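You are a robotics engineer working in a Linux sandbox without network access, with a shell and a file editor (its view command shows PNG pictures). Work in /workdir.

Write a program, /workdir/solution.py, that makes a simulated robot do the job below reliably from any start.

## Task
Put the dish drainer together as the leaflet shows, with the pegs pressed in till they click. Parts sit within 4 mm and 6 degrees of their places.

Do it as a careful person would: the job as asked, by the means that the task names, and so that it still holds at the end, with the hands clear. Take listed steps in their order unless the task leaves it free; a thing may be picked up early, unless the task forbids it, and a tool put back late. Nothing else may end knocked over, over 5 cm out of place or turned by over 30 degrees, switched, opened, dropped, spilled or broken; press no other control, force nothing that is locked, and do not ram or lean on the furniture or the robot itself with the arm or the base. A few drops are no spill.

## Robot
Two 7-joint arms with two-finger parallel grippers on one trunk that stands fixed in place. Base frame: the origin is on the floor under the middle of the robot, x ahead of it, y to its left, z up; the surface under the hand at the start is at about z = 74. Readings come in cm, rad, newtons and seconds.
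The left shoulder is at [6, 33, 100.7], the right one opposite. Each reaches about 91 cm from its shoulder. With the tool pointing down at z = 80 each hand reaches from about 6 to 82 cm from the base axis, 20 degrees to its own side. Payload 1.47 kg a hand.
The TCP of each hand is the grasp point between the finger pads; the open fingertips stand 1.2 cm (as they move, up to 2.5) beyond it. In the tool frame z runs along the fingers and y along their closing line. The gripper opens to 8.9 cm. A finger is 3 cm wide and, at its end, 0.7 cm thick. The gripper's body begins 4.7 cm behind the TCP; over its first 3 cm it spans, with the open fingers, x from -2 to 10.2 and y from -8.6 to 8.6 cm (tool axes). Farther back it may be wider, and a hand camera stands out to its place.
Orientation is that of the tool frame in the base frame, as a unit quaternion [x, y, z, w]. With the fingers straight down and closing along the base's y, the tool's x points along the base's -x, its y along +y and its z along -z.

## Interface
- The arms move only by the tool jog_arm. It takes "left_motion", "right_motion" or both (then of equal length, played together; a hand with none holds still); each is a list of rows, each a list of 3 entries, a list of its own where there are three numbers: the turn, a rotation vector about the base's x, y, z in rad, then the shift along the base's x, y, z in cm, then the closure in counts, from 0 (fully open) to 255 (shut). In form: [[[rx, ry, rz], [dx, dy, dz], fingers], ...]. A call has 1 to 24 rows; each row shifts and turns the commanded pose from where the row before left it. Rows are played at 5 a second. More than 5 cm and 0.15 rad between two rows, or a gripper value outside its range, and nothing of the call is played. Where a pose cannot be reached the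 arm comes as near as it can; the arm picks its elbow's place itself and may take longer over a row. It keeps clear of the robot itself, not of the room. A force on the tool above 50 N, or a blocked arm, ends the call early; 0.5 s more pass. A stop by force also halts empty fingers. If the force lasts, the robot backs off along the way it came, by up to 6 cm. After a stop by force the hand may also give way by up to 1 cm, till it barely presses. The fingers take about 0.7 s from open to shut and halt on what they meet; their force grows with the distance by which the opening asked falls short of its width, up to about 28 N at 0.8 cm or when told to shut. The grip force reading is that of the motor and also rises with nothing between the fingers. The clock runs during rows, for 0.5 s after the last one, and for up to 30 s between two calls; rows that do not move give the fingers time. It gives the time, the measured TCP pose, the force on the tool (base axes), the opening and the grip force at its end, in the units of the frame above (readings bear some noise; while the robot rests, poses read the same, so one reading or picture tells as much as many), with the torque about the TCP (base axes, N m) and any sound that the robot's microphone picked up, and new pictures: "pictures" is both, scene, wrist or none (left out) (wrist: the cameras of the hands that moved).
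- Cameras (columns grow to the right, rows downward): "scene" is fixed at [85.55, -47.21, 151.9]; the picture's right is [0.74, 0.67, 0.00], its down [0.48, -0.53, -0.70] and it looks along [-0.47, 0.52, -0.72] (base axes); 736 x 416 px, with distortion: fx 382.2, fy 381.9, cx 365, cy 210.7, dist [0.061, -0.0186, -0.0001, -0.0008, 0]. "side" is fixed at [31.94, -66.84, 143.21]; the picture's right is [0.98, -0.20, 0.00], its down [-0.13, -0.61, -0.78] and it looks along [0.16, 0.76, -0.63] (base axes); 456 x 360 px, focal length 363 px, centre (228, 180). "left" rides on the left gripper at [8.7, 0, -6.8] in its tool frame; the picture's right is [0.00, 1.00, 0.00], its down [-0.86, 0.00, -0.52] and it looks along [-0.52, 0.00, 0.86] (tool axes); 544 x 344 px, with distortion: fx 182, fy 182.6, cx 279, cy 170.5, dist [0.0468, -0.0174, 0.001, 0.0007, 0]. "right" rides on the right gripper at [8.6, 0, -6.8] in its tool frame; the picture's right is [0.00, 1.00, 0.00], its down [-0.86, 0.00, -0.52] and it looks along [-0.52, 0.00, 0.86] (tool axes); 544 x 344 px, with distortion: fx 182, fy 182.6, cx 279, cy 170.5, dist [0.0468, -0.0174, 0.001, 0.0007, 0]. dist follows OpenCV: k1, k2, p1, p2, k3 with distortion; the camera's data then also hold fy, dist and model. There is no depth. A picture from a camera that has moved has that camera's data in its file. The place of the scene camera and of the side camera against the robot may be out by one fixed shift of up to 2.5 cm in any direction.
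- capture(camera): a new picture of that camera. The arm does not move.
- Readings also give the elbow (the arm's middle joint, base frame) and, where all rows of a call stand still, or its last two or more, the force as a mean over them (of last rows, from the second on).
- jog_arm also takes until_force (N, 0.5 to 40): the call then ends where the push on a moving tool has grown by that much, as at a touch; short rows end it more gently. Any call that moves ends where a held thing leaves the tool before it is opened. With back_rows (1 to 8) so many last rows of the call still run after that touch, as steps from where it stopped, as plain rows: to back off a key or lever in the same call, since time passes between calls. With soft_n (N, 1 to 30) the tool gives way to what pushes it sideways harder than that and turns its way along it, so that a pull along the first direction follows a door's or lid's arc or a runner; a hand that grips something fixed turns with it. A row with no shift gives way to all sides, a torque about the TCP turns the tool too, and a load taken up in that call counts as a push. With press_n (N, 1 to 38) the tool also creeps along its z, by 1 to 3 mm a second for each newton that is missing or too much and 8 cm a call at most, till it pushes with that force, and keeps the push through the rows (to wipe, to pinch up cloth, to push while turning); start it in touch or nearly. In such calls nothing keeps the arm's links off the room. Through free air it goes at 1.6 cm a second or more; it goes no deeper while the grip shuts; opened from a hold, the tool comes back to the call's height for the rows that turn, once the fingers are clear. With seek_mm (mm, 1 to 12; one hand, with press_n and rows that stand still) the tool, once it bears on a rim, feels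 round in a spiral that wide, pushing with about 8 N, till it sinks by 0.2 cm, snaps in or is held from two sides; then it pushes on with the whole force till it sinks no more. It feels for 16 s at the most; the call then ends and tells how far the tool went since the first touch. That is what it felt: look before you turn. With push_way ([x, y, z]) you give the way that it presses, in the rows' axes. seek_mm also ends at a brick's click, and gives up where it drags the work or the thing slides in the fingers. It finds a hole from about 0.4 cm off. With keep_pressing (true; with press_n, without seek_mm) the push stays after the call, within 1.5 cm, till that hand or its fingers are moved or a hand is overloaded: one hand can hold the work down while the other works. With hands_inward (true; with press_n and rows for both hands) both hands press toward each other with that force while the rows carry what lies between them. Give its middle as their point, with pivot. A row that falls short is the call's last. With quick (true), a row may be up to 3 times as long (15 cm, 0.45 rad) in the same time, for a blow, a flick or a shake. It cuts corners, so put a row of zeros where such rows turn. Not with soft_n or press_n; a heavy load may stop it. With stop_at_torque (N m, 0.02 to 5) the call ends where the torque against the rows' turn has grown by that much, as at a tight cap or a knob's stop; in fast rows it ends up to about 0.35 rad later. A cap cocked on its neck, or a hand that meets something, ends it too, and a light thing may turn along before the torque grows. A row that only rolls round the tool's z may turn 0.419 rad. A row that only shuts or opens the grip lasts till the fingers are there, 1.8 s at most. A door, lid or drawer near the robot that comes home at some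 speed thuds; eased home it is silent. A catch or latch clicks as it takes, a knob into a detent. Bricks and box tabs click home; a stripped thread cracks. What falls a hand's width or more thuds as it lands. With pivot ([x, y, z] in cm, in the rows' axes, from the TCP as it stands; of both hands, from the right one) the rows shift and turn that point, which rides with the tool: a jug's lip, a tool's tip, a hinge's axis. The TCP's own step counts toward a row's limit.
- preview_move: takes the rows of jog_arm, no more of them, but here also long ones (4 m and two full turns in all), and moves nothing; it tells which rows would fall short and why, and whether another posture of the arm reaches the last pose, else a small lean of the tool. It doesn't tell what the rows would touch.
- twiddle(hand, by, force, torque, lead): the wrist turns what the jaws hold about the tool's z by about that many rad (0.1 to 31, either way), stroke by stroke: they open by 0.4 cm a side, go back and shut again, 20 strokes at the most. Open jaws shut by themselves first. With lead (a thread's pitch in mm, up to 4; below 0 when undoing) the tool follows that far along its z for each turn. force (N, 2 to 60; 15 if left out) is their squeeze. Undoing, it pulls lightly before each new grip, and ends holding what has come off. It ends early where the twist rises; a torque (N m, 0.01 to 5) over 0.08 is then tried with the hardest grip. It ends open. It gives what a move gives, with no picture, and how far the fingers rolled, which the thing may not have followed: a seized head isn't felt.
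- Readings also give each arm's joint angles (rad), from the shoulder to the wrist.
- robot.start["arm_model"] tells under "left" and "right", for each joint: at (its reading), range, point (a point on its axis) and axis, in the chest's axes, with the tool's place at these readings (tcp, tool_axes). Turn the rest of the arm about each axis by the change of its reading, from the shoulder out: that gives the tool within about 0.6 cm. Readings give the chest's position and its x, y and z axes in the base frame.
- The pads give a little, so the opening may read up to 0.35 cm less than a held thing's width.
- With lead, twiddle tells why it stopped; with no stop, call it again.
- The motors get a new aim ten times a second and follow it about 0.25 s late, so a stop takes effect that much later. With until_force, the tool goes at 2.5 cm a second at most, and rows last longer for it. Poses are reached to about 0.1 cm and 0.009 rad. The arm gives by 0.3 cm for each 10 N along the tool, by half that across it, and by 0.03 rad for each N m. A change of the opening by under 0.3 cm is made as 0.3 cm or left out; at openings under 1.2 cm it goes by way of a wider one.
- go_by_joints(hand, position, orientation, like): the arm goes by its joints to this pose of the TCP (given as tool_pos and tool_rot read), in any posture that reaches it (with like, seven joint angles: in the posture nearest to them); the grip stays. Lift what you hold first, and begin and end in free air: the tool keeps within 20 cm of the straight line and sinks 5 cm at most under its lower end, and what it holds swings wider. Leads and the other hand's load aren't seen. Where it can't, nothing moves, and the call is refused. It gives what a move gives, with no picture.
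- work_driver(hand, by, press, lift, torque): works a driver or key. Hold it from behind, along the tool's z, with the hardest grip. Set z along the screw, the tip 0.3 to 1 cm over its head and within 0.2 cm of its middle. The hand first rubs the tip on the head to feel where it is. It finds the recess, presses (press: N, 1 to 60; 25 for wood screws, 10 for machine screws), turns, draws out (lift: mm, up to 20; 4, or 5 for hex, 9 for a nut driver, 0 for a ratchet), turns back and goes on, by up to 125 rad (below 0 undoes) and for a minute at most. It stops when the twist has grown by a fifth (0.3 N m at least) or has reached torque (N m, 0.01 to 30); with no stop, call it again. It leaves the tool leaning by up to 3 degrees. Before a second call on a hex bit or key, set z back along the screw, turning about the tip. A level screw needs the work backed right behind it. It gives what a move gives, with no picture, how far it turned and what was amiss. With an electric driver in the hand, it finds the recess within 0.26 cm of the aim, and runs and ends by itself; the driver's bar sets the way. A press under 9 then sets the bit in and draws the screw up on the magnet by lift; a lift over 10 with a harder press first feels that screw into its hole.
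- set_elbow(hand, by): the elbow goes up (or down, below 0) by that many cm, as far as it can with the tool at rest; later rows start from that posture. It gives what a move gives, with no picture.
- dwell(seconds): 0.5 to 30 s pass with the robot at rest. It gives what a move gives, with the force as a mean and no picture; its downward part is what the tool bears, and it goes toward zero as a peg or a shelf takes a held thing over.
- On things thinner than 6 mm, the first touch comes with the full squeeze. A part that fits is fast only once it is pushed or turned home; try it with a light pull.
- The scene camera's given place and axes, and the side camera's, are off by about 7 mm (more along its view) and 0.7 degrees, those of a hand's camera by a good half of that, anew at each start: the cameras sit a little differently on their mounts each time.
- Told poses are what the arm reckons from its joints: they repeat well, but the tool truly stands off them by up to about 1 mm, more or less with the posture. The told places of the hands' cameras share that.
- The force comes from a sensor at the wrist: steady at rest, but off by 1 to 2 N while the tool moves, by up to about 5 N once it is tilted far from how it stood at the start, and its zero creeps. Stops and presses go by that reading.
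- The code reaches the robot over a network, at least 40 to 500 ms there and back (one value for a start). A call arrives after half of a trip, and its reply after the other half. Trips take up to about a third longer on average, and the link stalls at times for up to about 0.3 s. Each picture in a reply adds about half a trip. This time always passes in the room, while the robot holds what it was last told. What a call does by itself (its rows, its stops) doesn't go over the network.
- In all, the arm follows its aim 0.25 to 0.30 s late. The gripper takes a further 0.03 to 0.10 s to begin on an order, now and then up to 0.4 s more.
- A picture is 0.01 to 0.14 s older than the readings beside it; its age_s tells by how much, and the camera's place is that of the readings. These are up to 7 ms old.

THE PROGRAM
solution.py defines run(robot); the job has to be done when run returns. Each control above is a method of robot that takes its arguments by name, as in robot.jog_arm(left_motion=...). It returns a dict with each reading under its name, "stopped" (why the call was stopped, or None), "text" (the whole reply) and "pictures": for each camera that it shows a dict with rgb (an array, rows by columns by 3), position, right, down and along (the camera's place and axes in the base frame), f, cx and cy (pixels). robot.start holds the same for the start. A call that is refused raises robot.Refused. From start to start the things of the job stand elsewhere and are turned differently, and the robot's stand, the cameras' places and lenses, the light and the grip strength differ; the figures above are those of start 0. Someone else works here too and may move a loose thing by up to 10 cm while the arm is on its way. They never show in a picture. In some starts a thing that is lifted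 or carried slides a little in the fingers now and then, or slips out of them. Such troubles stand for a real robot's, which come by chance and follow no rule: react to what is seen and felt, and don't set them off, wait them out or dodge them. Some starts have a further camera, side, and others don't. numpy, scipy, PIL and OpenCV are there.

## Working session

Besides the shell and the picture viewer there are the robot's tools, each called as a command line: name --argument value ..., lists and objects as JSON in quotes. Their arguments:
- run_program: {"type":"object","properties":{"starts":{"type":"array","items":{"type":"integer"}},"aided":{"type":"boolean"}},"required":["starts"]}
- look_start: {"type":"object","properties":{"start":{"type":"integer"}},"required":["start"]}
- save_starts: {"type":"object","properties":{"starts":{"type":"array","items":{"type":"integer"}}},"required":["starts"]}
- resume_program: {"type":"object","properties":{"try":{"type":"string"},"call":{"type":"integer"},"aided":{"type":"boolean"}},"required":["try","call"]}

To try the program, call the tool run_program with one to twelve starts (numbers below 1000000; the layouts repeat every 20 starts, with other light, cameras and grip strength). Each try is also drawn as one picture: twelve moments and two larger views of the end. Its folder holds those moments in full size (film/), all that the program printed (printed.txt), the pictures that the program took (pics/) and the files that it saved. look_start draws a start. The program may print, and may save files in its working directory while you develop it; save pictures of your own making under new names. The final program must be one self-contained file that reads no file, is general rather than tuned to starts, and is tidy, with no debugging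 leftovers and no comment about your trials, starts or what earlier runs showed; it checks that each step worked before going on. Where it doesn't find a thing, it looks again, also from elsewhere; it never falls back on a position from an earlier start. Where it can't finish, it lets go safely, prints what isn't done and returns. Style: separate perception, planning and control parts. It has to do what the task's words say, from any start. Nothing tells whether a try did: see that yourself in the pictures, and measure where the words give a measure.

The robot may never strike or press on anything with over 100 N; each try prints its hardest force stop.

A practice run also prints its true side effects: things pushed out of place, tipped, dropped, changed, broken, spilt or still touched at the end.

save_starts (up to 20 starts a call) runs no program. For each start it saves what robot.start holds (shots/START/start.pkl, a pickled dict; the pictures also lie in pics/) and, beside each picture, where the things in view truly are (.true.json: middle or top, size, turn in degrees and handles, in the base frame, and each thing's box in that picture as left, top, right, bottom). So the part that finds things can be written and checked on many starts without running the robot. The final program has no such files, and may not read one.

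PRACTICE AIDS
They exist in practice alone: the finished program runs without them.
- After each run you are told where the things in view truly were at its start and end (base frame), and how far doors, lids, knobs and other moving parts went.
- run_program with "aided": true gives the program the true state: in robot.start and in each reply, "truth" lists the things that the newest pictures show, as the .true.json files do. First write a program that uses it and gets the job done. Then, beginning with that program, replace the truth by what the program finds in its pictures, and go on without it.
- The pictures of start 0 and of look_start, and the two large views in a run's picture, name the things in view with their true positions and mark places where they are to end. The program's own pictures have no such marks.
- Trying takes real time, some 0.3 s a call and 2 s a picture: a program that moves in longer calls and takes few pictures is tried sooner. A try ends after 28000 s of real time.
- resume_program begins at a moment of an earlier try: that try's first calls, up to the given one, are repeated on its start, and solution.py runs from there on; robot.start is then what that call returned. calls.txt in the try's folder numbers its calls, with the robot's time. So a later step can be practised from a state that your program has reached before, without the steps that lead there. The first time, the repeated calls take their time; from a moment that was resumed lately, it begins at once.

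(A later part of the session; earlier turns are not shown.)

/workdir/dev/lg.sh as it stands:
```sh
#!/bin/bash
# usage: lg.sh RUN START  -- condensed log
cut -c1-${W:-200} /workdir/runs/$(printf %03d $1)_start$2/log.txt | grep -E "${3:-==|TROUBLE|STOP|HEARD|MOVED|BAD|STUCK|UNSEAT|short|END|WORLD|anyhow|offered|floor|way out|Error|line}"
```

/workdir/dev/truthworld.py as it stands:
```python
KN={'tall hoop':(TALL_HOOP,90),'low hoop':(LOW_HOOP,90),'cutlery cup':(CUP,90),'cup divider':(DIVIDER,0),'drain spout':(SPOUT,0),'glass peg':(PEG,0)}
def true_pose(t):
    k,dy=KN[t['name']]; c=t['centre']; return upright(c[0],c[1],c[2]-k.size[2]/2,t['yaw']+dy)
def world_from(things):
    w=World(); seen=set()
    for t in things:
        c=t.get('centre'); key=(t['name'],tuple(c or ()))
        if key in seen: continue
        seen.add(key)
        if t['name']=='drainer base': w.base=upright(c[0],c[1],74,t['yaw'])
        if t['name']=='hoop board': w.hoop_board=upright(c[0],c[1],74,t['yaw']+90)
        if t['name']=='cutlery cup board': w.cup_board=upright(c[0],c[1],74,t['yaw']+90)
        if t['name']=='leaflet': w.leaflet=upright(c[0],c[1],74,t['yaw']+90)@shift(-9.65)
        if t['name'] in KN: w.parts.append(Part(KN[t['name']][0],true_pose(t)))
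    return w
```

```bash
cd /workdir; dev/lg.sh 14 6; echo; dev/lg.sh 14 8
```

```text
WORLD t 154.9 12 base T d=[-0.07 -0.08] yaw=0.0
== 0spo_ right cost 1.2 lean 10 w 3.4 at [0.56 0.   1.3 ] fitting True aside False t 154.9 call 92
  MOVED drain spout [ 63.  -23.6  79.9] [ 63.1 -23.6  75.9] -34.0 4 0spo_out call 143
== 1tal_ left cost 0.0 lean 20 w 0.6 at [0.  0.  9.5] fitting True aside False t 236.3 call 144
== 2tal_ left cost 0.0 lean 20 w 0.6 at [0.  0.  9.5] fitting True aside False t 284.8 call 178
== 3tal_ left cost 0.0 lean 20 w 0.6 at [0.  0.  9.5] fitting True aside False t 337.7 call 212
  STOP 224 lift stopped in row 5 (left hand): the held thing left the tool; the commanded pose is now the measured one 0.0 4.6 [62.22, 18.69, 88.6] [23.98, -52.04, 107.94]
TROUBLE 3tal_lift the tall hoop slipped out of the fingers call 224
 anyhow tall hoop [(158, 297), (117, 280), (124, 221), (115, 299), (122, 288), (132, 302)] T d=[ 2.6  -3.66  0.3 ] yaw=-88.6 tilt=3/90.9 BAD
 anyhow tall hoop [(168, 316), (176, 292), (154, 287), (180, 309), (228, 281), (140, 321)] T d=[-0.16  0.02  0.05] yaw=0.2 tilt=3/3.6
== 3tal_ left cost 0.0 lean 16 w 0.6 at [0.  0.  9.5] fitting True aside False t 392.4 call 248
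 held near 0.55 prior T d=[-0.14  0.08  0.34] yaw=0.8 tilt=2/0.1 BAD | 31/36 [-0.03 -0.01  0.02] [ 0.1 -0.4] | 58/68 [-0.04 -0.01  0.02] [ 0.1 -0.4] | 64/69 [-0.08  0.01  0.25] [1.3 0.1] -> T d=[-0.11
== 4tal_ left cost 0.0 lean 20 w 0.6 at [0.  0.  9.5] fitting True aside False t 453.1 call 287
  STOP 300 lift stopped in row 5 (left hand): the held thing left the tool; the commanded pose is now the measured one 0.0 4.6 [63.07, 34.2, 88.49] [23.89, -52.03, 107.91]
TROUBLE 4tal_lift the tall hoop slipped out of the fingers call 300
 anyhow tall hoop [(141, 291), (163, 311), (118, 318), (18, 32), (142, 324), (125, 291)] T d=[ 1.13 -1.79  0.42] yaw=-0.2 tilt=3/20.6 BAD
 anyhow tall hoop [(100, 191), (111, 208), (212, 328), (85, 248), (118, 279), (111, 196)] T d=[ 1.21 -1.77 -0.44] yaw=86.2 tilt=3/88.2 BAD
 anyhow tall hoop [(236, 256), (239, 255), (120, 315), (131, 294), (125, 293), (119, 328)] T d=[0.2  0.01 0.15] yaw=0.1 tilt=3/2.0
 anyhow tall hoop [(62, 214), (59, 217), (56, 222), (55, 203), (67, 239), (56, 219)] T d=[-0.02 -2.93 -1.71] yaw=4.9 tilt=3/115.0 BAD
 anyhow tall hoop [(0, 0), (13, 58), (0, 0), (23, 80), (0, 0), (0, 0)] T d=[ -5.91   7.37 -13.37] yaw=-19.2 tilt=0/79.7 BAD
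 anyhow tall hoop [(27, 129), (19, 130), (25, 137), (16, 79), (23, 135), (51, 175)] T d=[16.38 -1.64  3.17] yaw=-5.8 tilt=3/58.3 BAD
 anyhow tall hoop [(121, 319), (144, 294), (127, 320), (139, 292), (122, 314), (132, 269)] T d=[-32.21  -9.17  -7.34] yaw=86.6 tilt=3/127.1 BAD
 anyhow tall hoop [(0, 0), (28, 53), (2, 3), (5, 33), (18, 79), (19, 112)] T d=[-1.01 -0.79 -1.68] yaw=-3.3 tilt=0/25.3 BAD
 anyhow tall hoop [(0, 0), (0, 0), (18, 84), (16, 59), (23, 138), (15, 116)] T d=[ 0.06 -1.22 -0.25] yaw=-0.7 tilt=0/22.9 BAD
 anyhow tall hoop [(49, 204), (60, 188), (40, 196), (63, 212), (37, 196), (61, 198)] T d=[-36.49  33.5  -30.45] yaw=58.2 tilt=3/74.7 BAD
 anyhow tall hoop [(10, 33), (14, 26), (56, 158), (22, 49), (5, 10), (1, 13)] T d=[ 2.75 25.57 11.68] yaw=50.3 tilt=0/26.5 BAD
 anyhow tall hoop [(36, 99), (26, 102), (33, 91), (23, 140), (30, 101), (28, 93)] T d=[-8.79 12.98 20.49] yaw=76.1 tilt=0/88.9 BAD
 anyhow tall hoop [(0, 0), (54, 191), (47, 127), (37, 146), (12, 32), (1, 5)] T d=[  5.61 -22.22  11.11] yaw=3.1 tilt=0/157.1 BAD
 anyhow tall hoop [(28, 81), (27, 91), (26, 99), (24, 77), (37, 101), (22, 111)] T d=[-46.12   2.21  12.1 ] yaw=-30.6 tilt=0/17.4 BAD
 anyhow tall hoop [(133, 234), (130, 242), (105, 222), (125, 219), (132, 232), (141, 295)] T d=[-19.79 -65.48 -41.6 ] yaw=53.6 tilt=0/149.1 BAD
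 anyhow tall hoop [(67, 216), (63, 221), (61, 218), (61, 218), (45, 240), (34, 217)] T d=[-11.29 -49.78 -58.29] yaw=-71.1 tilt=0/85.3 BAD
 anyhow tall hoop [(92, 228), (86, 224), (94, 224), (89, 226), (98, 234), (77, 230)] T d=[-37.76  66.22  -6.86] yaw=-29.3 tilt=0/92.0 BAD
TROUBLE 4tal_Rsearch the tall hoop wasn't found call 528
WORLD t 905.6 12 base T d=[ 0.01 -0.14] yaw=0.1
== 4tal_ left cost 0.4 lean 24 w 0.6 at [0.  0.  9.5] fitting True aside False t 905.6 call 586
 held hover 0.55 prior T d=[-0.06 -0.54  0.49] yaw=0.0 tilt=4/0.3 BAD 27/37 -> T d=[-0.06 -0.53  0.49] yaw=-0.1 tilt=4/0.2 BAD
 held near 0.55 prior T d=[-0.11 -0.45  0.5 ] yaw=0.1 tilt=4/0.1 BAD | 26/37 [ 0.05  0.03 -0.01] [0.1 0.2] | 43/69 [ 0.05  0.04 -0.  ] [0.1 0.3] | 61/66 [-0.13 -0.44  0.39] [-3.8 -2.1] -> T d=[ 0.02 -
== 5low_ left cost 1.1 lean 10 w 0.6 at [0.  0.  6.1] fitting True aside False t 956.8 call 624
== 6low_ left cost 1.2 lean 0 w 0.6 at [0.  0.  6.1] fitting True aside False t 1015.8 call 661
  STOP 673 lift stopped in row 5 (left hand): the held thing left the tool; the commanded pose is now the measured one 0.0 4.6 [62.62, 26.42, 85.2] [24.09, -51.95, 107.96]
TROUBLE 6low_lift the low hoop slipped out of the fingers call 673
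 anyhow low hoop [(108, 173), (116, 176), (97, 232), (114, 234), (102, 226), (97, 232)] T d=[ 0.44 -0.81  0.21] yaw=0.7 tilt=3/13.9 BAD
 anyhow low hoop [(126, 181), (95, 234), (119, 184), (96, 234), (99, 213), (106, 229)] T d=[-0.18 -0.77  0.15] yaw=0.9 tilt=3/19.0 BAD
 anyhow low hoop [(38, 110), (42, 108), (49, 117), (51, 108), (52, 117), (44, 117)] T d=[ 20.1  -13.14 -20.92] yaw=-69.3 tilt=3/120.0 BAD
 anyhow low hoop [(64, 133), (64, 138), (65, 141), (67, 125), (61, 138), (58, 141)] T d=[ 1.28 -1.59  1.21] yaw=-88.0 tilt=3/90.2 BAD
 anyhow low hoop [(92, 201), (114, 194), (87, 211), (88, 223), (126, 175), (97, 202)] T d=[0.13 0.54 0.07] yaw=0.1 tilt=3/14.5 BAD
== 6low_ left cost 1.2 lean 14 w 0.6 at [0.  0.  6.1] fitting True aside False t 1128.0 call 735
 part see 44 84 [ 0.08  0.17 -0.02] T d=[0.07 0.38 0.06] yaw=-2.6 tilt=3/8.9 BAD
 part pre 60 111 [-0.01 -0.02  0.  ] T d=[0.08 0.39 0.07] yaw=-2.6 tilt=3/9.8 BAD
 held hover 0.55 prior T d=[0.08 0.29 0.12] yaw=0.4 tilt=6/0.2 26/37 -> T d=[0.08 0.35 0.13] yaw=0.4 tilt=6/0.5 BAD
 held near 0.55 prior T d=[0.07 0.36 0.12] yaw=0.7 tilt=7/0.0 BAD | 23/37 [ 0.   -0.02  0.  ] [-0.5 -0. ] | 25/48 [ 0.01 -0.02  0.  ] [-0.6 -0.1] | 34/37 [ 0.11  0.35 -0.  ] [7.2 0.2] -> T d=[-0.04  0
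== 7cup_ right cost 0.0 lean 0 w 5.6 at [0.  0.  7.8] fitting True aside False t 1197.3 call 778
  STOP 808 lift stopped in row 5 (right hand): the held thing left the tool; the commanded pose is now the measured one 1.79 3.86 [24.09, 52.01, 108.1] [47.83, -32.64, 86.86]
TROUBLE 7cup_lift the cup slipped out of the fingers call 808
 anyhow cup [(337, 459), (371, 465), (250, 460), (231, 461), (265, 461), (337, 459)] T d=[0.1  0.05 0.24] yaw=-0.2 tilt=0/0.8
 anyhow cup [(373, 462), (357, 462), (194, 465), (177, 463), (156, 464), (377, 462)] T d=[-0.07 -0.05  0.14] yaw=-0.0 tilt=0/0.3
== 7cup_ right cost 0.0 lean 0 w 5.6 at [0.  0.  7.8] fitting True aside False t 1295.6 call 843
  STOP 884 near stopped in row 2 (right hand): it sank and bears again, or is held from two sides; the commanded pose is now the measured one 1.79 5.62 [54.83, 2.34, 101.55] [63.06, -11.96, 83.39]
  MOVED cutlery cup [ 63.  -11.6  82.9] [ 63.1 -11.9  79.6] 146.0 0 7cup_out call 887
== 8div_ right cost 0.0 lean 0 w 0.3 at [ 0.   0.  10.3] fitting True aside False t 1370.0 call 888
== 9peg_ right cost 0.0 lean 0 w 1.25 at [0.  0.  9.7] fitting True aside False t 1437.0 call 925
  HEARD snap call 957 near
== 10peg_ right cost 0.0 lean 0 w 1.25 at [0.  0.  9.7] fitting True aside False t 1493.7 call 961
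  HEARD snap call 985 near
== 11peg_ right cost 0.0 lean 0 w 1.25 at [0.  0.  9.7] fitting True aside False t 1536.5 call 989
  HEARD snap call 1018 near
END t 1621.6 calls 1042 pics 334

WORLD t 127.4 12 base T d=[ 0.12 -0.01] yaw=0.4
   cup [49.15 -9.72 74.28] T d=[-0.18 -0.02  0.38] yaw=0.8 tilt=7/5.5 BAD
== 0cup_ right cost 0.0 lean 5 w 5.6 at [0.  0.  7.8] fitting True aside True t 127.4 call 75
== 0spo_ right cost 0.2 lean 0 w 3.4 at [0.3 0.  1.3] fitting True aside False t 179.2 call 102
  MOVED drain spout [46.1 -5.4 79.9] [46.1 -5.6 75.9] -87.0 4 0spo_out call 197
== 1tal_ left cost 0.0 lean 20 w 0.6 at [0.  0.  9.5] fitting True aside False t 299.7 call 198
== 2tal_ left cost 0.0 lean 20 w 0.6 at [0.  0.  9.5] fitting True aside False t 359.5 call 233
 held lift 0.59 prior T d=[ 0.02 -0.08 -1.12] yaw=-0.2 tilt=6/0.3 BAD 25/37 -> T d=[ 0.04 -0.04 -1.11] yaw=-0.6 tilt=6/0.8 BAD
 held hover 0.59 prior T d=[-0.02  0.11 -0.91] yaw=-0.5 tilt=3/0.3 BAD 35/38 -> T d=[-0.05  0.11 -0.9 ] yaw=-0.6 tilt=3/0.4 BAD
 held near 0.59 prior T d=[-0.13  0.06 -0.85] yaw=-0.6 tilt=3/0.1 BAD | 34/38 [-0.   -0.02 -0.01] [-0.3  0.2] | 43/54 [ 0.   -0.02 -0.01] [-0.4  0.2] | 43/55 [ 0.   -0.02 -0.13] [-0.9  0.2] -> T d=[-0
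 held near 0.59 prior T d=[-0.08  0.1  -0.87] yaw=-0.5 tilt=3/0.1 BAD | 35/38 [ 0.04  0.01 -0.01] [-0.  -0.1] | 43/54 [ 0.04  0.01 -0.02] [-0.  -0.1] | 44/54 [ 0.01  0.04 -0.08] [-0.   0.1] -> T d=[-0
 held near 0.59 prior T d=[-0.17  0.03 -0.88] yaw=-0.6 tilt=3/0.2 BAD | 31/38 [-0.03 -0.06 -0.01] [-0.3  0.2] | 38/53 [-0.04 -0.06 -0.01] [-0.3  0.3] | 41/52 [-0.08  0.01 -0.49] [-1.6 -0.6] -> T d=[-0
 held near 0.59 prior T d=[-0.1   0.08 -0.82] yaw=-1.0 tilt=4/0.2 BAD | 31/38 [0.01 0.01 0.01] [-0.2  0.3] | 36/55 [0.   0.02 0.01] [-0.2  0.4] | 49/57 [-0.09  0.2  -0.88] [-2.2 -0.9] -> T d=[-0.01 -0
== 3tal_ left cost 0.0 lean 20 w 0.6 at [0.  0.  9.5] fitting True aside False t 435.1 call 291
== 4tal_ left cost 0.0 lean 20 w 0.6 at [0.  0.  9.5] fitting True aside False t 494.4 call 325
== 5low_ left cost 0.0 lean 20 w 0.6 at [0.  0.  6.1] fitting True aside False t 549.7 call 359
== 6low_ left cost 0.0 lean 20 w 0.6 at [0.  0.  6.1] fitting True aside False t 605.6 call 394
== 7cup_ right cost 0.0 lean 0 w 5.6 at [0.  0.  7.8] fitting True aside False t 650.3 call 419
  MOVED cutlery cup [ 49.5 -22.5  79.6] [ 56.  -15.9  79.6] -90.0 0 7cup_see call 423
 part see 0 231 [ 0.02  0.05 -0.02] T d=[ 4.08  8.27 -0.31] yaw=17.8 tilt=0/2.1 BAD
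TROUBLE 7cup_see the cup isn't where it was call 429
WORLD t 764.3 12 base T d=[ 0.08 -0.02] yaw=0.5
   cup [ 56.16 -15.74  74.47] T d=[-0.12 -0.05  0.38] yaw=0.6 tilt=0/1.3 BAD
== 7cup_ right cost 0.7 lean 11 w 5.6 at [0.  0.  7.8] fitting True aside False t 764.3 call 479
  STOP 512 near stopped in row 2 (right hand): it sank and bears again, or is held from two sides; the commanded pose is now the measured one 1.81 5.59 [52.72, 17.4, 101.47] [55.25, 1.53, 83.35]
  MOVED cutlery cup [55.6  1.5 82.7] [55.4  1.6 79.6] -87.0 0 7cup_out call 515
== 8div_ right cost 0.0 lean 0 w 0.3 at [ 0.   0.  10.3] fitting True aside False t 833.9 call 516
== 9peg_ right cost 0.1 lean 0 w 1.25 at [0.  0.  9.7] fitting True aside False t 896.7 call 556
  HEARD snap call 580 near
== 10peg_ right cost 0.0 lean 0 w 1.25 at [0.  0.  9.7] fitting True aside False t 948.0 call 584
  HEARD snap call 611 near
== 11peg_ right cost 0.0 lean 0 w 1.25 at [0.  0.  9.7] fitting True aside False t 992.3 call 615
  HEARD snap call 636 near
 stands cup end 168 238 [-0.01  0.04 -0.35] T d=[-0.14 -0.04  0.32] yaw=0.0 tilt=0/0.5 BAD
END t 1065.1 calls 658 pics 187
```

```bash
cd /workdir && ls && wc -l src/* dev/* && cat build.sh && ls runs | tail -20
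```

```text
build.sh
dev
pics
runs
shots
solution.py
src
start0
tr.py
   113 src/a_geom.py
   274 src/b_kit.py
   668 src/c_perception.py
   627 src/d_plan.py
   163 src/e_control.py
   558 src/f_job.py
    18 dev/b1.py
    26 dev/b2.py
    12 dev/b3.py
     6 dev/b4.py
    44 dev/ba0.py
     5 dev/callno.py
    12 dev/ed.py
    14 dev/exp1.py
    17 dev/exp2.py
    77 dev/fall.py
    47 dev/gen.py
    67 dev/hooks.py
     3 dev/idx.py
     3 dev/lg.sh
    98 dev/lib0.py
    84 dev/mech.py
    14 dev/mont.py
    35 dev/off.py
    14 dev/probe.py
    26 dev/rect.py
    13 dev/sh.py
    25 dev/t1.py
    23 dev/t2.py
    16 dev/t3.py
    22 dev/t4.py
    18 dev/t5.py
    14 dev/t6.py
     8 dev/t7.py
    10 dev/t8.py
    34 dev/t9.py
    15 dev/truthworld.py
    15 dev/w1.py
    16 dev/w2.py
    30 dev/w3.py
    25 dev/why.py
  3309 total
#!/bin/bash
cd /workdir
if [ "$1" = final ]; then cat src/*.py | grep -v '#DBG' > solution.py; else cat src/*.py dev/truthworld.py $1 dev/hooks.py > solution.py; fi
python3 -c "import solution" && wc -l solution.py
008_start3
008_start5
008_start7
009_start1
010_start1
010_start2
010_start4
010_start5
010_start8
010_start9
011_start5
011_start8
012_start0
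012_start1
012_start3
012_start6
013_start2
013_start6
014_start6
014_start8
```

```bash
cd /workdir && cat src/f_job*
```

```text
# ========================================================================================= the job

def facing_like(pose, earlier):
    """A rectangle's pose, turned half round if that is more like its earlier one."""
    return pose if earlier is None or angle_between(pose, earlier) < 90 else pose @ turn("z", 180)


class Lookout:
    """Takes the hands' cameras to where they can see, and keeps the world up to date."""
    # For the left hand, and mirrored for the right: the place looked at, the camera's azimuth and its slant.
    OVERVIEWS = [[((50, 33), 0, -10), ((58, 3), 0, -20), ((48, 20), -90, -5)],
                 [((45, 45), 20, 0), ((48, 8), -45, -10), ((66, 18), 0, -25)]]

    def __init__(self, world, arms):
        self.world, self.arms = world, arms
        self.hints = []             # places where missing parts were last known to be
        self.disagreement = None    # between the working hand's and the watching hand's camera on where the base is

    def park(self, arm):
        if not arm.parked:
            arm.travel(shift(24, 52 * arm.side, self.world.table + 34) @ tool_down(45 * arm.side), Terrain(self.world))
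            arm.parked = True

    def go(self, arm, goal):
        """Moves one arm, after the other has made room."""
        self.park(arm.other)
        return arm.travel(goal, Terrain(self.world))

    def tour(self, arm, poses):
        if poses and angle_between(arm.pose, poses[-1]) < angle_between(arm.pose, poses[0]):
            poses = poses[::-1]
        views = []
        for pose in poses:
            self.go(arm, pose)
            views.append(arm.look())
        return views

    def around(self, arm, targets, distance, count, slants=(20,)):
        return self.tour(arm, viewpoints(arm, Terrain(self.world), arm.body, targets, distance, count, slants))

    def nearest(self, point):
        return min(self.arms.values(), key=lambda arm: norm(arm.shoulder[:2] - point[:2]))

    def missing(self):
        """The kinds of which a part is neither known to be on the table nor in a hand."""
        known = [part.kind for part in self.world.parts] + [arm.load for arm in self.arms.values()]
        kinds = [kind for kind, _ in STEPS]
        return [kind for kind in dict.fromkeys(kinds) if known.count(kind) < kinds.count(kind)]

    def survey(self):
        """Finds the base, the boards, the leaflet and the loose parts anew."""
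        world = self.world
        world.unknown = LEAFLET_HEIGHT
        base, boards = self.overview()
        self.hints += [part.centre for part in world.parts if part.seat is None and not part.in_holder]
        world.parts, world.unknown = world.seated(), PARTS_HEIGHT
        world.move_base(facing_like(base, world.base))
        arms = list(self.arms.values())[::-1]
        for arm in arms:
            if not arm.camera.calibrated:
                self.calibrate(arm)
            elif arm is arms[0]:
                tag('rebase')  #DBG
                self.measure_base(arm, self.around(arm, [carry(world.base, (0, 0, 2))], 24, 3), (1.5, 1.0, 0.5, 0.25))
            for board in boards:
                if self.nearest(board[:3, 3]) is arm:
                    self.inspect_board(arm, board)
        if world.hoop_board is None or world.cup_board is None:
            raise Trouble("the two boards couldn't be told apart")
        world.unknown = 0
        dbg_world(world)  #DBG

    def overview(self):
        """The rough poses of the base and of the boards."""
        world, views = self.world, []
        for spots in self.OVERVIEWS:
            tag('over')  #DBG
            for arm in self.arms.values():
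                poses = [looking_at((x, y * arm.side, world.table), 46, azimuth * arm.side, off) for (x, y), azimuth, off in spots]
                views += self.tour(arm, [Terrain(world).hover(pose, arm.body) for pose in poses])
                learn_table([view for view in views if view.camera is arm.camera], world.table)
            survey = Survey(views, world.table, *WORK_AREA, 1.0, 22)
            bases, boards = find_rectangles(survey, "base", BASE_HALF, 2, 1), find_rectangles(survey, "wood", BOARD_HALF, 1, 2)
            world.leaflet = find_leaflet(views, world.table)
            if bases and len(boards) == 2 and world.leaflet is not None:
                break
        if not bases or len(boards) < 2:
            raise Trouble("the base and the two boards weren't all found")
        return bases[0], boards

    def calibrate(self, arm):
        world, views = self.world, []
        for count in (7, 5):
            tag('calib')  #DBG
            views += self.around(arm, carry(world.base, [(5, 0, 2), (-5, 0, 2)]), 22, count, (20, 45, -8))
            base = calibrate(views, orient_base(views, world.base))
            if base is not None:
                world.move_base(base)
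                return
        raise Trouble(f"the {arm.hand} camera couldn't be calibrated on the base")

    def inspect_board(self, arm, board):
        """Measures a board, tells which of the two it is, and finds its parts."""
        world = self.world
        tag('board')  #DBG
        views = self.around(arm, [carry(board, (0, 0, 3))], 32, 5, (15, 25))
        fit = fit_board(views, board)
        dbg('board', fit.matched, fit.sought, fit.pose[:3, 3], yaw_of(fit.pose))  #DBG
        if fit.share < 0.4:
            raise Trouble("a board isn't where it was")
        board = world.flat(fit.pose)
        if world.cup_board is None:
            ways = [pose for pose in (board, board @ turn("z", 180)) if len(parts_in_holders(views, pose, [PEG], PEG_HOLDERS)) > 1]
        else:
            ways = [facing_like(board, world.cup_board)] if gap(board, world.cup_board) < 15 else []
        if not ways:
            world.hoop_board = board
            world.parts += parts_in_holders(views, board, HOOPS, HOOP_SLOTS)
            return
        world.cup_board = board = ways[0]
        world.parts += parts_in_holders(views, board, [PEG], PEG_HOLDERS) + parts_in_holders(views, board, [DIVIDER], [DIVIDER_SLOT])
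        for kind in (CUP, SPOUT):
            fit = find_free(views, world, kind, board[:2, 3], 27) if kind in self.missing() else None
            if fit and (kind is SPOUT or mouth_contrast(views, fit.pose) > 0):
                world.parts.append(Part(kind, fit.pose))

    def search_near(self, spot, distance=27):
        """Looks about a place on the table for the parts that are missing, however they lie."""
        world = self.world
        spot = np.r_[np.clip(spot[:2], (32, -66), (72, 66)), world.table + 2]
        world.unknown = PARTS_HEIGHT
        tag('search')  #DBG
        views = self.around(self.nearest(spot), [spot], distance, 6, (15, 35))
        for kind in sorted(self.missing(), key=lambda kind: -np.prod(kind.size)):
            while kind in self.missing() and len(views) > 2:
                fit = find_anyhow(views, world, kind, spot, 22)
                if fit.share < 0.5:
                    break
                centre = carry(fit.pose, kind.middle)
                tag('close')  #DBG
                close = self.around(self.nearest(centre), [centre], 20, 6, (45, 20))
                fit = find_anyhow(close + views * (len(close) < 4), world, kind, centre, 10)
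                if fit.share < (0.62 if kind.shade == "green" else 0.72) or fit.matched < 60:
                    break
                world.parts.append(Part(kind, world.rested(kind, fit.pose)))
        world.unknown = 0

    def search(self, needed):
        """Looks for missing parts at the hinted places; then over the table, piece by piece, till none of the needed kind is missing."""
        start = (self.hints or [self.world.base[:3, 3]])[-1]
        while self.hints and self.missing():
            self.search_near(self.hints.pop())
        self.hints = []
        for spot in sorted(grid((38, 60), range(-60, 61, 24)), key=lambda spot: norm(spot - start[:2])):
            if needed in self.missing():
                self.search_near(spot, 30 if abs(spot[1]) < 50 else 38)

    def measure_part(self, part, views):
        """Updates a loose part's pose from close views."""
        world, kind = self.world, part.kind
        if part.in_holder:
            fit = fit_upright(views, kind, part.pose, world.part_cloud([part]))
        else:
            views = [view.without(world.lookalikes(kind, [part])) for view in views]
            fit = fit_free(views, world, kind, part.pose, world.obstacles([part]), (0.6, 0.3) if part.astray else (1.2, 0.6, 0.3))
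        dbg_part(' part', part, fit)  #DBG
        latest = part_marks(views[-1], part.kind, fit.pose, 0.25, world.obstacles([part]), -1 if part.astray else part.kind.size[2] - 3)  #DBG
        dbg('   latest', (abs(latest.errors(fit.pose)) < 1.2).sum(), latest.sought)  #DBG
        if fit.share < 0.45 or fit.matched < 12:
            raise Trouble(f"the {kind.name} isn't where it was")
        part.pose = world.rested(kind, fit.pose) if part.astray else fit.pose

    def fit_base(self, arm, views, reaches=(1.0, 0.5, 0.25)):
        """The base's Fit in some views, in which the arm's load may be in the way."""
        world, load = self.world, arm.load and carry(arm.held, arm.load.cloud)
        return fit_base(views, world.base, world.free_bores(), world.part_cloud(), load, reaches)

    def measure_base(self, arm, views, reaches=(1.0, 0.5, 0.25)):
        world, fit = self.world, self.fit_base(arm, views, reaches)
        dbg(' base', D['tag'], fit.matched, fit.sought, (inv(world.base) @ fit.pose)[:3, 3], round(yaw_of(inv(world.base) @ fit.pose), 2), fit.doubt[2:], dbg_base(fit.pose))  #DBG
        if fit.share < 0.45 or fit.matched < 15:
            raise Trouble("the base isn't where it was")
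        world.move_base(fit.pose)

    def post_watcher(self, arm):
        """Brings the other hand's camera to where it sees the arm's load from the side, if there is such a place."""
        terrain, self.disagreement = Terrain(self.world), None
        pose = watching(arm.other, terrain, arm, carry(arm.pose @ arm.held, arm.load.middle))
        dbg(' watcher', None if pose is None else (pose[:3, 3], round(180 - tilt_of(pose))))  #DBG
        if pose is not None:
            arm.other.travel(pose, terrain)

    def side_views(self, arm):
        """What the other hand's camera sees of the arm's work, if it is watching. It also notices if the base has been pushed."""
        world = self.world
        if arm.other.parked:
            return []
        view = arm.other.look().without_hand(arm.pose, gripper_boxes(arm.opening))
        view.tool = arm.pose
        if self.disagreement is not None:
            view = view.moved(self.disagreement)
        fit = self.fit_base(arm, [view])
        dbg('  side base', fit.matched, fit.sought, (inv(world.base) @ fit.pose)[:3, 3], dbg_base(fit.pose))  #DBG
        if fit.share > 0.5 and fit.matched > 30:
            if self.disagreement is None:
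                self.disagreement = world.base @ inv(fit.pose)
                return [view.moved(self.disagreement)]
            if norm(carry(fit.pose, BORES) - carry(world.base, BORES), axis=1).max() > 0.15:
                world.move_base(fit.pose)
        return [view]

    def measure_load(self, arm, own, others=()):
        """Updates how the part sits in the hand."""
        world, kind, into_tool = self.world, arm.load, inv(arm.pose)
        others = [view.without(world.lookalikes(kind)).moved(into_tool) for view in others]
        fit = fit_in_hand(own.moved(into_tool), others, kind, arm.held, arm.hold.pivot(kind), carry(into_tool, world.obstacles()))
        dbg_held(arm, fit)  #DBG
        arm.hold = replace(arm.hold, tool_in_part=inv(fit.pose))

    def measure_offered(self, giver, views):
        """The pose of the giver's load as the other hand's camera sees it."""
        kind, pose = giver.load, giver.pose @ giver.held
        views = [view.without_hand(giver.pose, gripper_boxes(giver.opening)) for view in views]
        pivot = giver.hold.pivot(kind)
        fits = [fit_part(views, kind, pose, pivot, (0.02, 0.02, 0.02, 0.2, 0.2, 0.2), (0.5, 0.3, 0.2))]
        if fits[0].share < 0.75:
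            changes = [np.eye(4), turn("y", 15), turn("y", -15)] + [turn("x", roll) for roll in range(-80, 81, 10) if kind in HOOPS]
            fits += [fit_part(views, kind, pose @ pivot @ change @ inv(pivot), pivot, (0.15, 0.15, 0.03, 0.7, 0.2, 0.7), (1.3, 0.8, 0.5, 0.3, 0.2))
                     for change in changes]
        fit = max(fits, key=lambda fit: fit.matched * fit.share)
        dbg(' offered', len(views), fit.matched, fit.sought, len(fits), offset_between(kind, fit.pose, pose), brief(kind, fit.pose))  #DBG
        if fit.share < 0.45 or fit.matched < 20:
            raise Trouble(f"the {kind.name} can't be made out in the {giver.hand} hand")
        giver.hold = replace(giver.hold, tool_in_part=inv(fit.pose) @ giver.pose)
        return fit.pose

    def stands(self, part, views):
        """True if the views show a fitted part in its seat."""
        kind, world = part.kind, self.world
        views = [view.without(world.lookalikes(kind, [part])) for view in views] if kind in HOOPS else views
        above = {PEG: 1.7, DIVIDER: 8.3, SPOUT: -1}.get(kind, 2.0)
        lean = 0.03 if kind in (*HOOPS, SPOUT) else 0.01
        fit = fit_part(views, kind, part.pose, shift(z=1), (lean, lean, 0.01, 0.1, 0.1, 0.15), (0.6, 0.3, 0.2), world.obstacles([part]), above)
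        dbg_part(' stands ' + kind.name, part, fit)  #DBG
        return fit.share > 0.55 and fit.matched > 15 and norm(carry(fit.pose, kind.middle) - part.centre) < 0.5

    def confirm(self, arm, part):
        """Checks that a part that was let go stands where it should."""
        tag('out')  #DBG
        if not self.stands(part, [arm.look(), *self.side_views(arm)]):
            tag('again')  #DBG
            if not self.stands(part, self.around(arm, [part.centre], 20, 4, (20, 40))):
                self.world.parts.remove(part)
                raise Slip(part.kind, part.centre)

    def inspect_drainer(self):
        """Looks the drainer over. Parts that aren't in their seats no longer count as fitted."""
        world = self.world
        arm = self.nearest(world.base[:3, 3])
        tag('end')  #DBG
        views = self.around(arm, carry(world.base, [(7, 0, 5), (-5, 0, 5)]), 26, 6, (20, 40))
        self.measure_base(arm, views)
        for part in world.seated():
            if not self.stands(part, views) and not self.stands(part, self.around(self.nearest(part.centre), [part.centre], 20, 4, (20, 40))):
                dbg('UNSEATED', part.kind.name)  #DBG
                world.parts.remove(part)


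class Job:
    """Fits the parts one by one, checking each, and looks again when something goes wrong."""
    TROUBLES_IN_A_ROW, SLIPS_IN_A_ROW = 8, 20
    INNER_PECKS = ring(0.15, 0, 8)[[0, 4, 2, 6, 1, 5, 3, 7], :2]
    OUTER_PECKS = ring(0.28, 0, 8)[:, :2]

    def __init__(self, robot):
        self.link = Link(robot)
        self.arms = {hand: Arm(self.link, hand) for hand in ("left", "right")}
        self.world = World()
        self.planner = Planner(self.world, self.arms)
        self.lookout = Lookout(self.world, self.arms)
        self.surveyed = False

    def open_steps(self):
        return [(kind, seat) for kind, seat in STEPS
                if not any(part.kind is kind and gap(part.seat, seat) < 0.1 for part in self.world.seated())]

    def run(self):
        slips, fewest, inspections = 0, len(STEPS), 3
        while inspections and slips < self.SLIPS_IN_A_ROW and self.planner.setbacks < self.TROUBLES_IN_A_ROW:
            try:
                self.catch_up()
                if self.open_steps():
                    self.fit(*self.open_steps()[0])
                else:
                    inspections -= 1
                    self.lookout.inspect_drainer()
                    inspections *= bool(self.open_steps())
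                if len(self.open_steps()) < fewest:
                    slips, fewest, self.planner.setbacks = 0, len(self.open_steps()), 0
            except Slip as slip:
                print(f"Searching, as {slip}.")
                dbg_trouble(self, slip)  #DBG
                self.lookout.hints.append(slip.place)
                slips += 1
            except Trouble as trouble:
                print(f"Looking again, as {trouble}.")
                dbg_trouble(self, trouble)  #DBG
                self.surveyed = False
                self.planner.setbacks += 1
        self.finish()

    def catch_up(self):
        """Brings what is known of the table up to date."""
        if not self.surveyed:
            self.lookout.survey()
            self.surveyed = True
        if self.open_steps():
            self.lookout.search(self.open_steps()[0][0])

    def finish(self):
        """Frees and clears the hands, and tells what is left undone."""
        for action, arm in itertools.product((self.put_away, self.lookout.park), self.arms.values()):
            try:
                action(arm)
            except Trouble as trouble:
                print(f"While clearing the hands, {trouble}.")
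        undone = [kind.name for kind, _ in self.open_steps()]
        print("Not fitted: " + ", ".join(undone) if undone else "All parts are fitted.")

    def fit(self, kind, seat):
        """Does one of the leaflet's steps."""
        world, planner = self.world, self.planner
        for _ in range(10):
            arm = next((arm for arm in self.arms.values() if arm.load), None)
            if arm is None:
                self.fetch(kind, seat)
            elif arm.load is not kind:
                self.put_away(arm)
            else:
                target = planner.best_target(arm, alike(kind, world.base @ seat)) if arm.hold.fitting else None
                if target is None:
                    self.hand_over(arm, seat)
                elif self.insert(arm, inv(world.base) @ target):
                    return
                else:
                    arm.hold = replace(arm.hold, fitting=False)
        raise Trouble(f"the {kind.name} doesn't go into its place")

    def fetch(self, kind, seat):
        """Takes up a part for the seat, or clears something out of its way."""
        if not self.world.loose(kind):
            raise Trouble(f"the {kind.name} wasn't found")
        move = self.planner.next_move(kind, seat)
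        if move is None:
            raise Trouble(f"the {kind.name} can't be brought to its place")
        part, plan = move
        self.take(part, plan)
        if plan.target is not None:
            self.put_down(plan.arm, plan.target)

    def take(self, part, plan):
        """Picks the part up."""
        arm, hold, kind, lookout = plan.arm, plan.hold, part.kind, self.lookout
        dbg_step(self, part, plan)  #DBG
        views = []
        if kind in (CUP, SPOUT, DIVIDER) or part.astray:
            tag('see')  #DBG
            views = lookout.around(arm, [part.centre], 17, 3, (30,))
            lookout.measure_part(part, views)

        def before(distance):
            return shift(*(distance * hold.way(part.pose))) @ part.pose @ hold.tool_in_part

        terrain, body = Terrain(self.world), hand_body(plan.opening)
        clear = next((distance for distance in range(4, 20) if terrain.lift(before(distance), body) == 0), 20)
        arm.open_to(plan.opening)
        if not lookout.go(arm, before(clear)):
            raise Trouble(f"the hand didn't get to the {kind.name}")
        tag('pre')  #DBG
        views.append(arm.look())
        lookout.measure_part(part, views)
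        arm.settle(before(clear), tolerance=0.15)
        on_floor = over_floor(self.world, before(0), hold.width) < 0.3 and not hold.fitting
        try:
            if arm.slide(before(0.5 * on_floor)[:3, 3] - arm.pose[:3, 3], 0.6, until_force=4):
                raise Trouble(f"the hand met something on its way to the {kind.name}")
            tag('at')  #DBG
            views.append(arm.look())
            lookout.measure_part(part, views)
            arm.settle(before(0.5 * on_floor), tolerance=0.06)
            if on_floor:
                arm.feel_down(1.3, step=0.1)
                dbg(' floor', over_floor(self.world, arm.pose, arm.opening), arm.reading('contact_force'))  #DBG
            seen = inv(arm.pose) @ part.pose
            arm.grip(kind, gripped(hold, seen), plan.opening)
        except Trouble:
            arm.slide(clear * hold.way(part.pose), 1.5)
            raise
        way_out = self.planner.way_out(part, hold) if part.astray else np.zeros(3)
        self.world.parts.remove(part)
        tag('lift')  #DBG
        if way_out.any():
            dbg(' way out', way_out)  #DBG
            arm.slide(way_out, 0.5, until_force=8)
        arm.slide(3.5 * UP, 0.7)
        lookout.measure_load(arm, arm.look())

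    def hand_over(self, giver, seat):
        """Passes the load to the other hand, which takes it with a better hold; puts it down if that can't be done."""
        kind, planner = giver.load, self.planner
        fitting = {arm: planner.fitting_holds(arm, kind, seat) for arm in self.arms.values()}
        for _ in range(4):
            plan = planner.hand_over(giver, giver.hold, kind, fitting)
            if plan is None:
                break
            dbg_hand(giver, plan)  #DBG
            try:
                return self.pass_on(giver, plan)
            except Slip:
                raise
            except Trouble as trouble:
                print(f"Offering it anew, as {trouble}.")
                dbg_trouble(self, trouble)  #DBG
                planner.setbacks += 0.5
        self.put_away(giver)

    def pass_on(self, giver, plan):
        kind, taker, hold, lookout, terrain = giver.load, plan.arm, plan.hold, self.lookout, Terrain(self.world)
        tag('give')  #DBG
        lookout.go(giver, plan.target @ giver.hold.tool_in_part)
        taker.open_to(plan.opening)
        expected, views = giver.pose @ giver.held, []
        for pose in taking_views(taker, giver, terrain, expected, hold):
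            taker.travel(pose, terrain)
            views.append(taker.look())
        pose = lookout.measure_offered(giver, views)
        if offset_between(kind, pose, expected) > 2 or next(open_beside(giver.hold, kind, [hold], 0.25), None) is None:
            raise Trouble(f"the {kind.name} has shifted in the {giver.hand} hand")
        try:
            for distance in (4, 0):
                if taker.follow(straight(taker.pose, pose @ hold.tool_in_part @ shift(z=-distance), 0.8), until_force=4):
                    raise Trouble("the hands met")
                tag('take')  #DBG
                views.append(taker.look())
                pose = lookout.measure_offered(giver, views)
            taker.settle(pose @ hold.tool_in_part, tolerance=0.06)
            taker.grip(kind, gripped(hold, inv(taker.pose) @ pose), plan.opening)
        except Trouble:
            taker.back_off(HAND_OVER_WAY)
            raise
        giver.open_to(giver.hold.release)
        giver.back_off(HAND_OVER_WAY)
        tag('taken')  #DBG
        lookout.measure_load(taker, taker.look(), [giver.look().without_hand(taker.pose, gripper_boxes(taker.opening))])

    def let_go(self, arm, part):
        """Leaves the load where it is, as `part`."""
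        hold = arm.hold
        arm.open_to(hold.release)
        self.world.parts.append(part)
        arm.slide(5 * hold.way(part.pose), 1.0)

    def put_down(self, arm, target):
        """Sets the load down on a free spot."""
        self.lookout.go(arm, raised(target @ arm.hold.tool_in_part, 1.5))
        arm.feel_down(3.5)
        part = Part(arm.load, target)
        self.let_go(arm, part)
        if part.astray:
            self.world.parts.remove(part)
            self.lookout.search_near(part.centre)

    def put_away(self, arm):
        """Frees the hand."""
        if arm.load:
            target = self.planner.resting_place(arm)
            if target is None:
                raise Trouble(f"there is no place to put the {arm.load.name} down")
            self.put_down(arm, target)

    @staticmethod
    def height(arm, target):
        return (arm.pose @ arm.held)[2, 3] - target[2, 3]

    def peck(self, arm, target, offset, seek):
        """Lets the load down from a little beside the target. True if it went in."""
        kind = arm.load
        if not arm.settle(shift(*offset) @ raised(target, kind.entry + 0.5) @ arm.hold.tool_in_part, arm.held[:3, 3]):
            return False
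        arm.feel_down(min(kind.entry + 1.0, 2.9))
        dbg_in(arm, target, offset)  #DBG
        if seek and self.height(arm, target) > kind.entry - 0.6:
            arm.seek()
            dbg_in(arm, target, 'seek')  #DBG
        if kind is DIVIDER and self.height(arm, target) < kind.entry - 1.0:
            arm.feel_down(self.height(arm, target) + 0.5, step=0.4)
            dbg_in(arm, target, 'on')  #DBG
        touch = self.height(arm, target)
        if 0.2 < touch < kind.entry + {PEG: 0.3, SPOUT: -0.8}.get(kind, -0.15):
            arm.feel_down(touch + 0.3, force=8, step=0.15)
            dbg_in(arm, target, 'push')  #DBG
        if kind is PEG:     # it stops short of the target till it is pressed
            return self.height(arm, target) < max(0.8, touch - 0.45)
        return self.height(arm, target) < 0.55

    def press(self, arm, target):
        """Presses a peg till it clicks."""
        for force in (16, 22, 28):
            arm.feel_down(self.height(arm, target) + 1.0, force=force, step=0.1)
            dbg_in(arm, target, force)  #DBG
            if self.link.readings.get("heard") or self.height(arm, target) < 0.1:
                return
        raise Trouble("the peg didn't click")

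    def insert(self, arm, seat):
        """Puts the load into its seat. False if it doesn't go in."""
        world, lookout = self.world, self.lookout
        rounds = [[((0, 0), arm.load is CUP)] + [(offset, False) for offset in self.INNER_PECKS],
                  [((0, 0), True)] + [(offset, False) for offset in self.OUTER_PECKS]]
        for pecks in rounds:
            self.aim(arm, seat)
            for offset, seek in pecks:
                if self.peck(arm, world.base @ seat, offset, seek):
                    self.fasten(arm, seat)
                    return True
                arm.slide((showing_height(arm.load) - self.height(arm, world.base @ seat)) * UP, 0.7)
                tag('near')  #DBG
                lookout.measure_load(arm, arm.look(), lookout.side_views(arm))
        dbg('STUCK')  #DBG
        return False

    def aim(self, arm, seat):
        """Measures the base and the load, and brings the load close over its seat, with the other hand watching."""
        world, lookout = self.world, self.lookout
        tag('hover')  #DBG
        views = lookout.tour(arm, [view_of_base(arm, Terrain(world), arm.body, world.base, world.base @ seat @ arm.hold.tool_in_part)])
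        lookout.measure_base(arm, views)
        lookout.measure_load(arm, views[0])
        lookout.go(arm, raised(world.base @ seat @ arm.hold.tool_in_part, showing_height(arm.load)))
        tag('near')  #DBG
        lookout.post_watcher(arm)
        views.append(arm.look())
        lookout.measure_base(arm, views)
        lookout.measure_load(arm, views[1], lookout.side_views(arm))

    def fasten(self, arm, seat):
        """Presses the load home where that is needed, lets go, and checks that it stays."""
        world, kind = self.world, arm.load
        if kind is PEG:
            self.press(arm, world.base @ seat)
        part = Part(kind, world.base @ seat, seat)
        self.let_go(arm, part)
        self.lookout.confirm(arm, part)


def run(robot):
    Job(robot).run()
```

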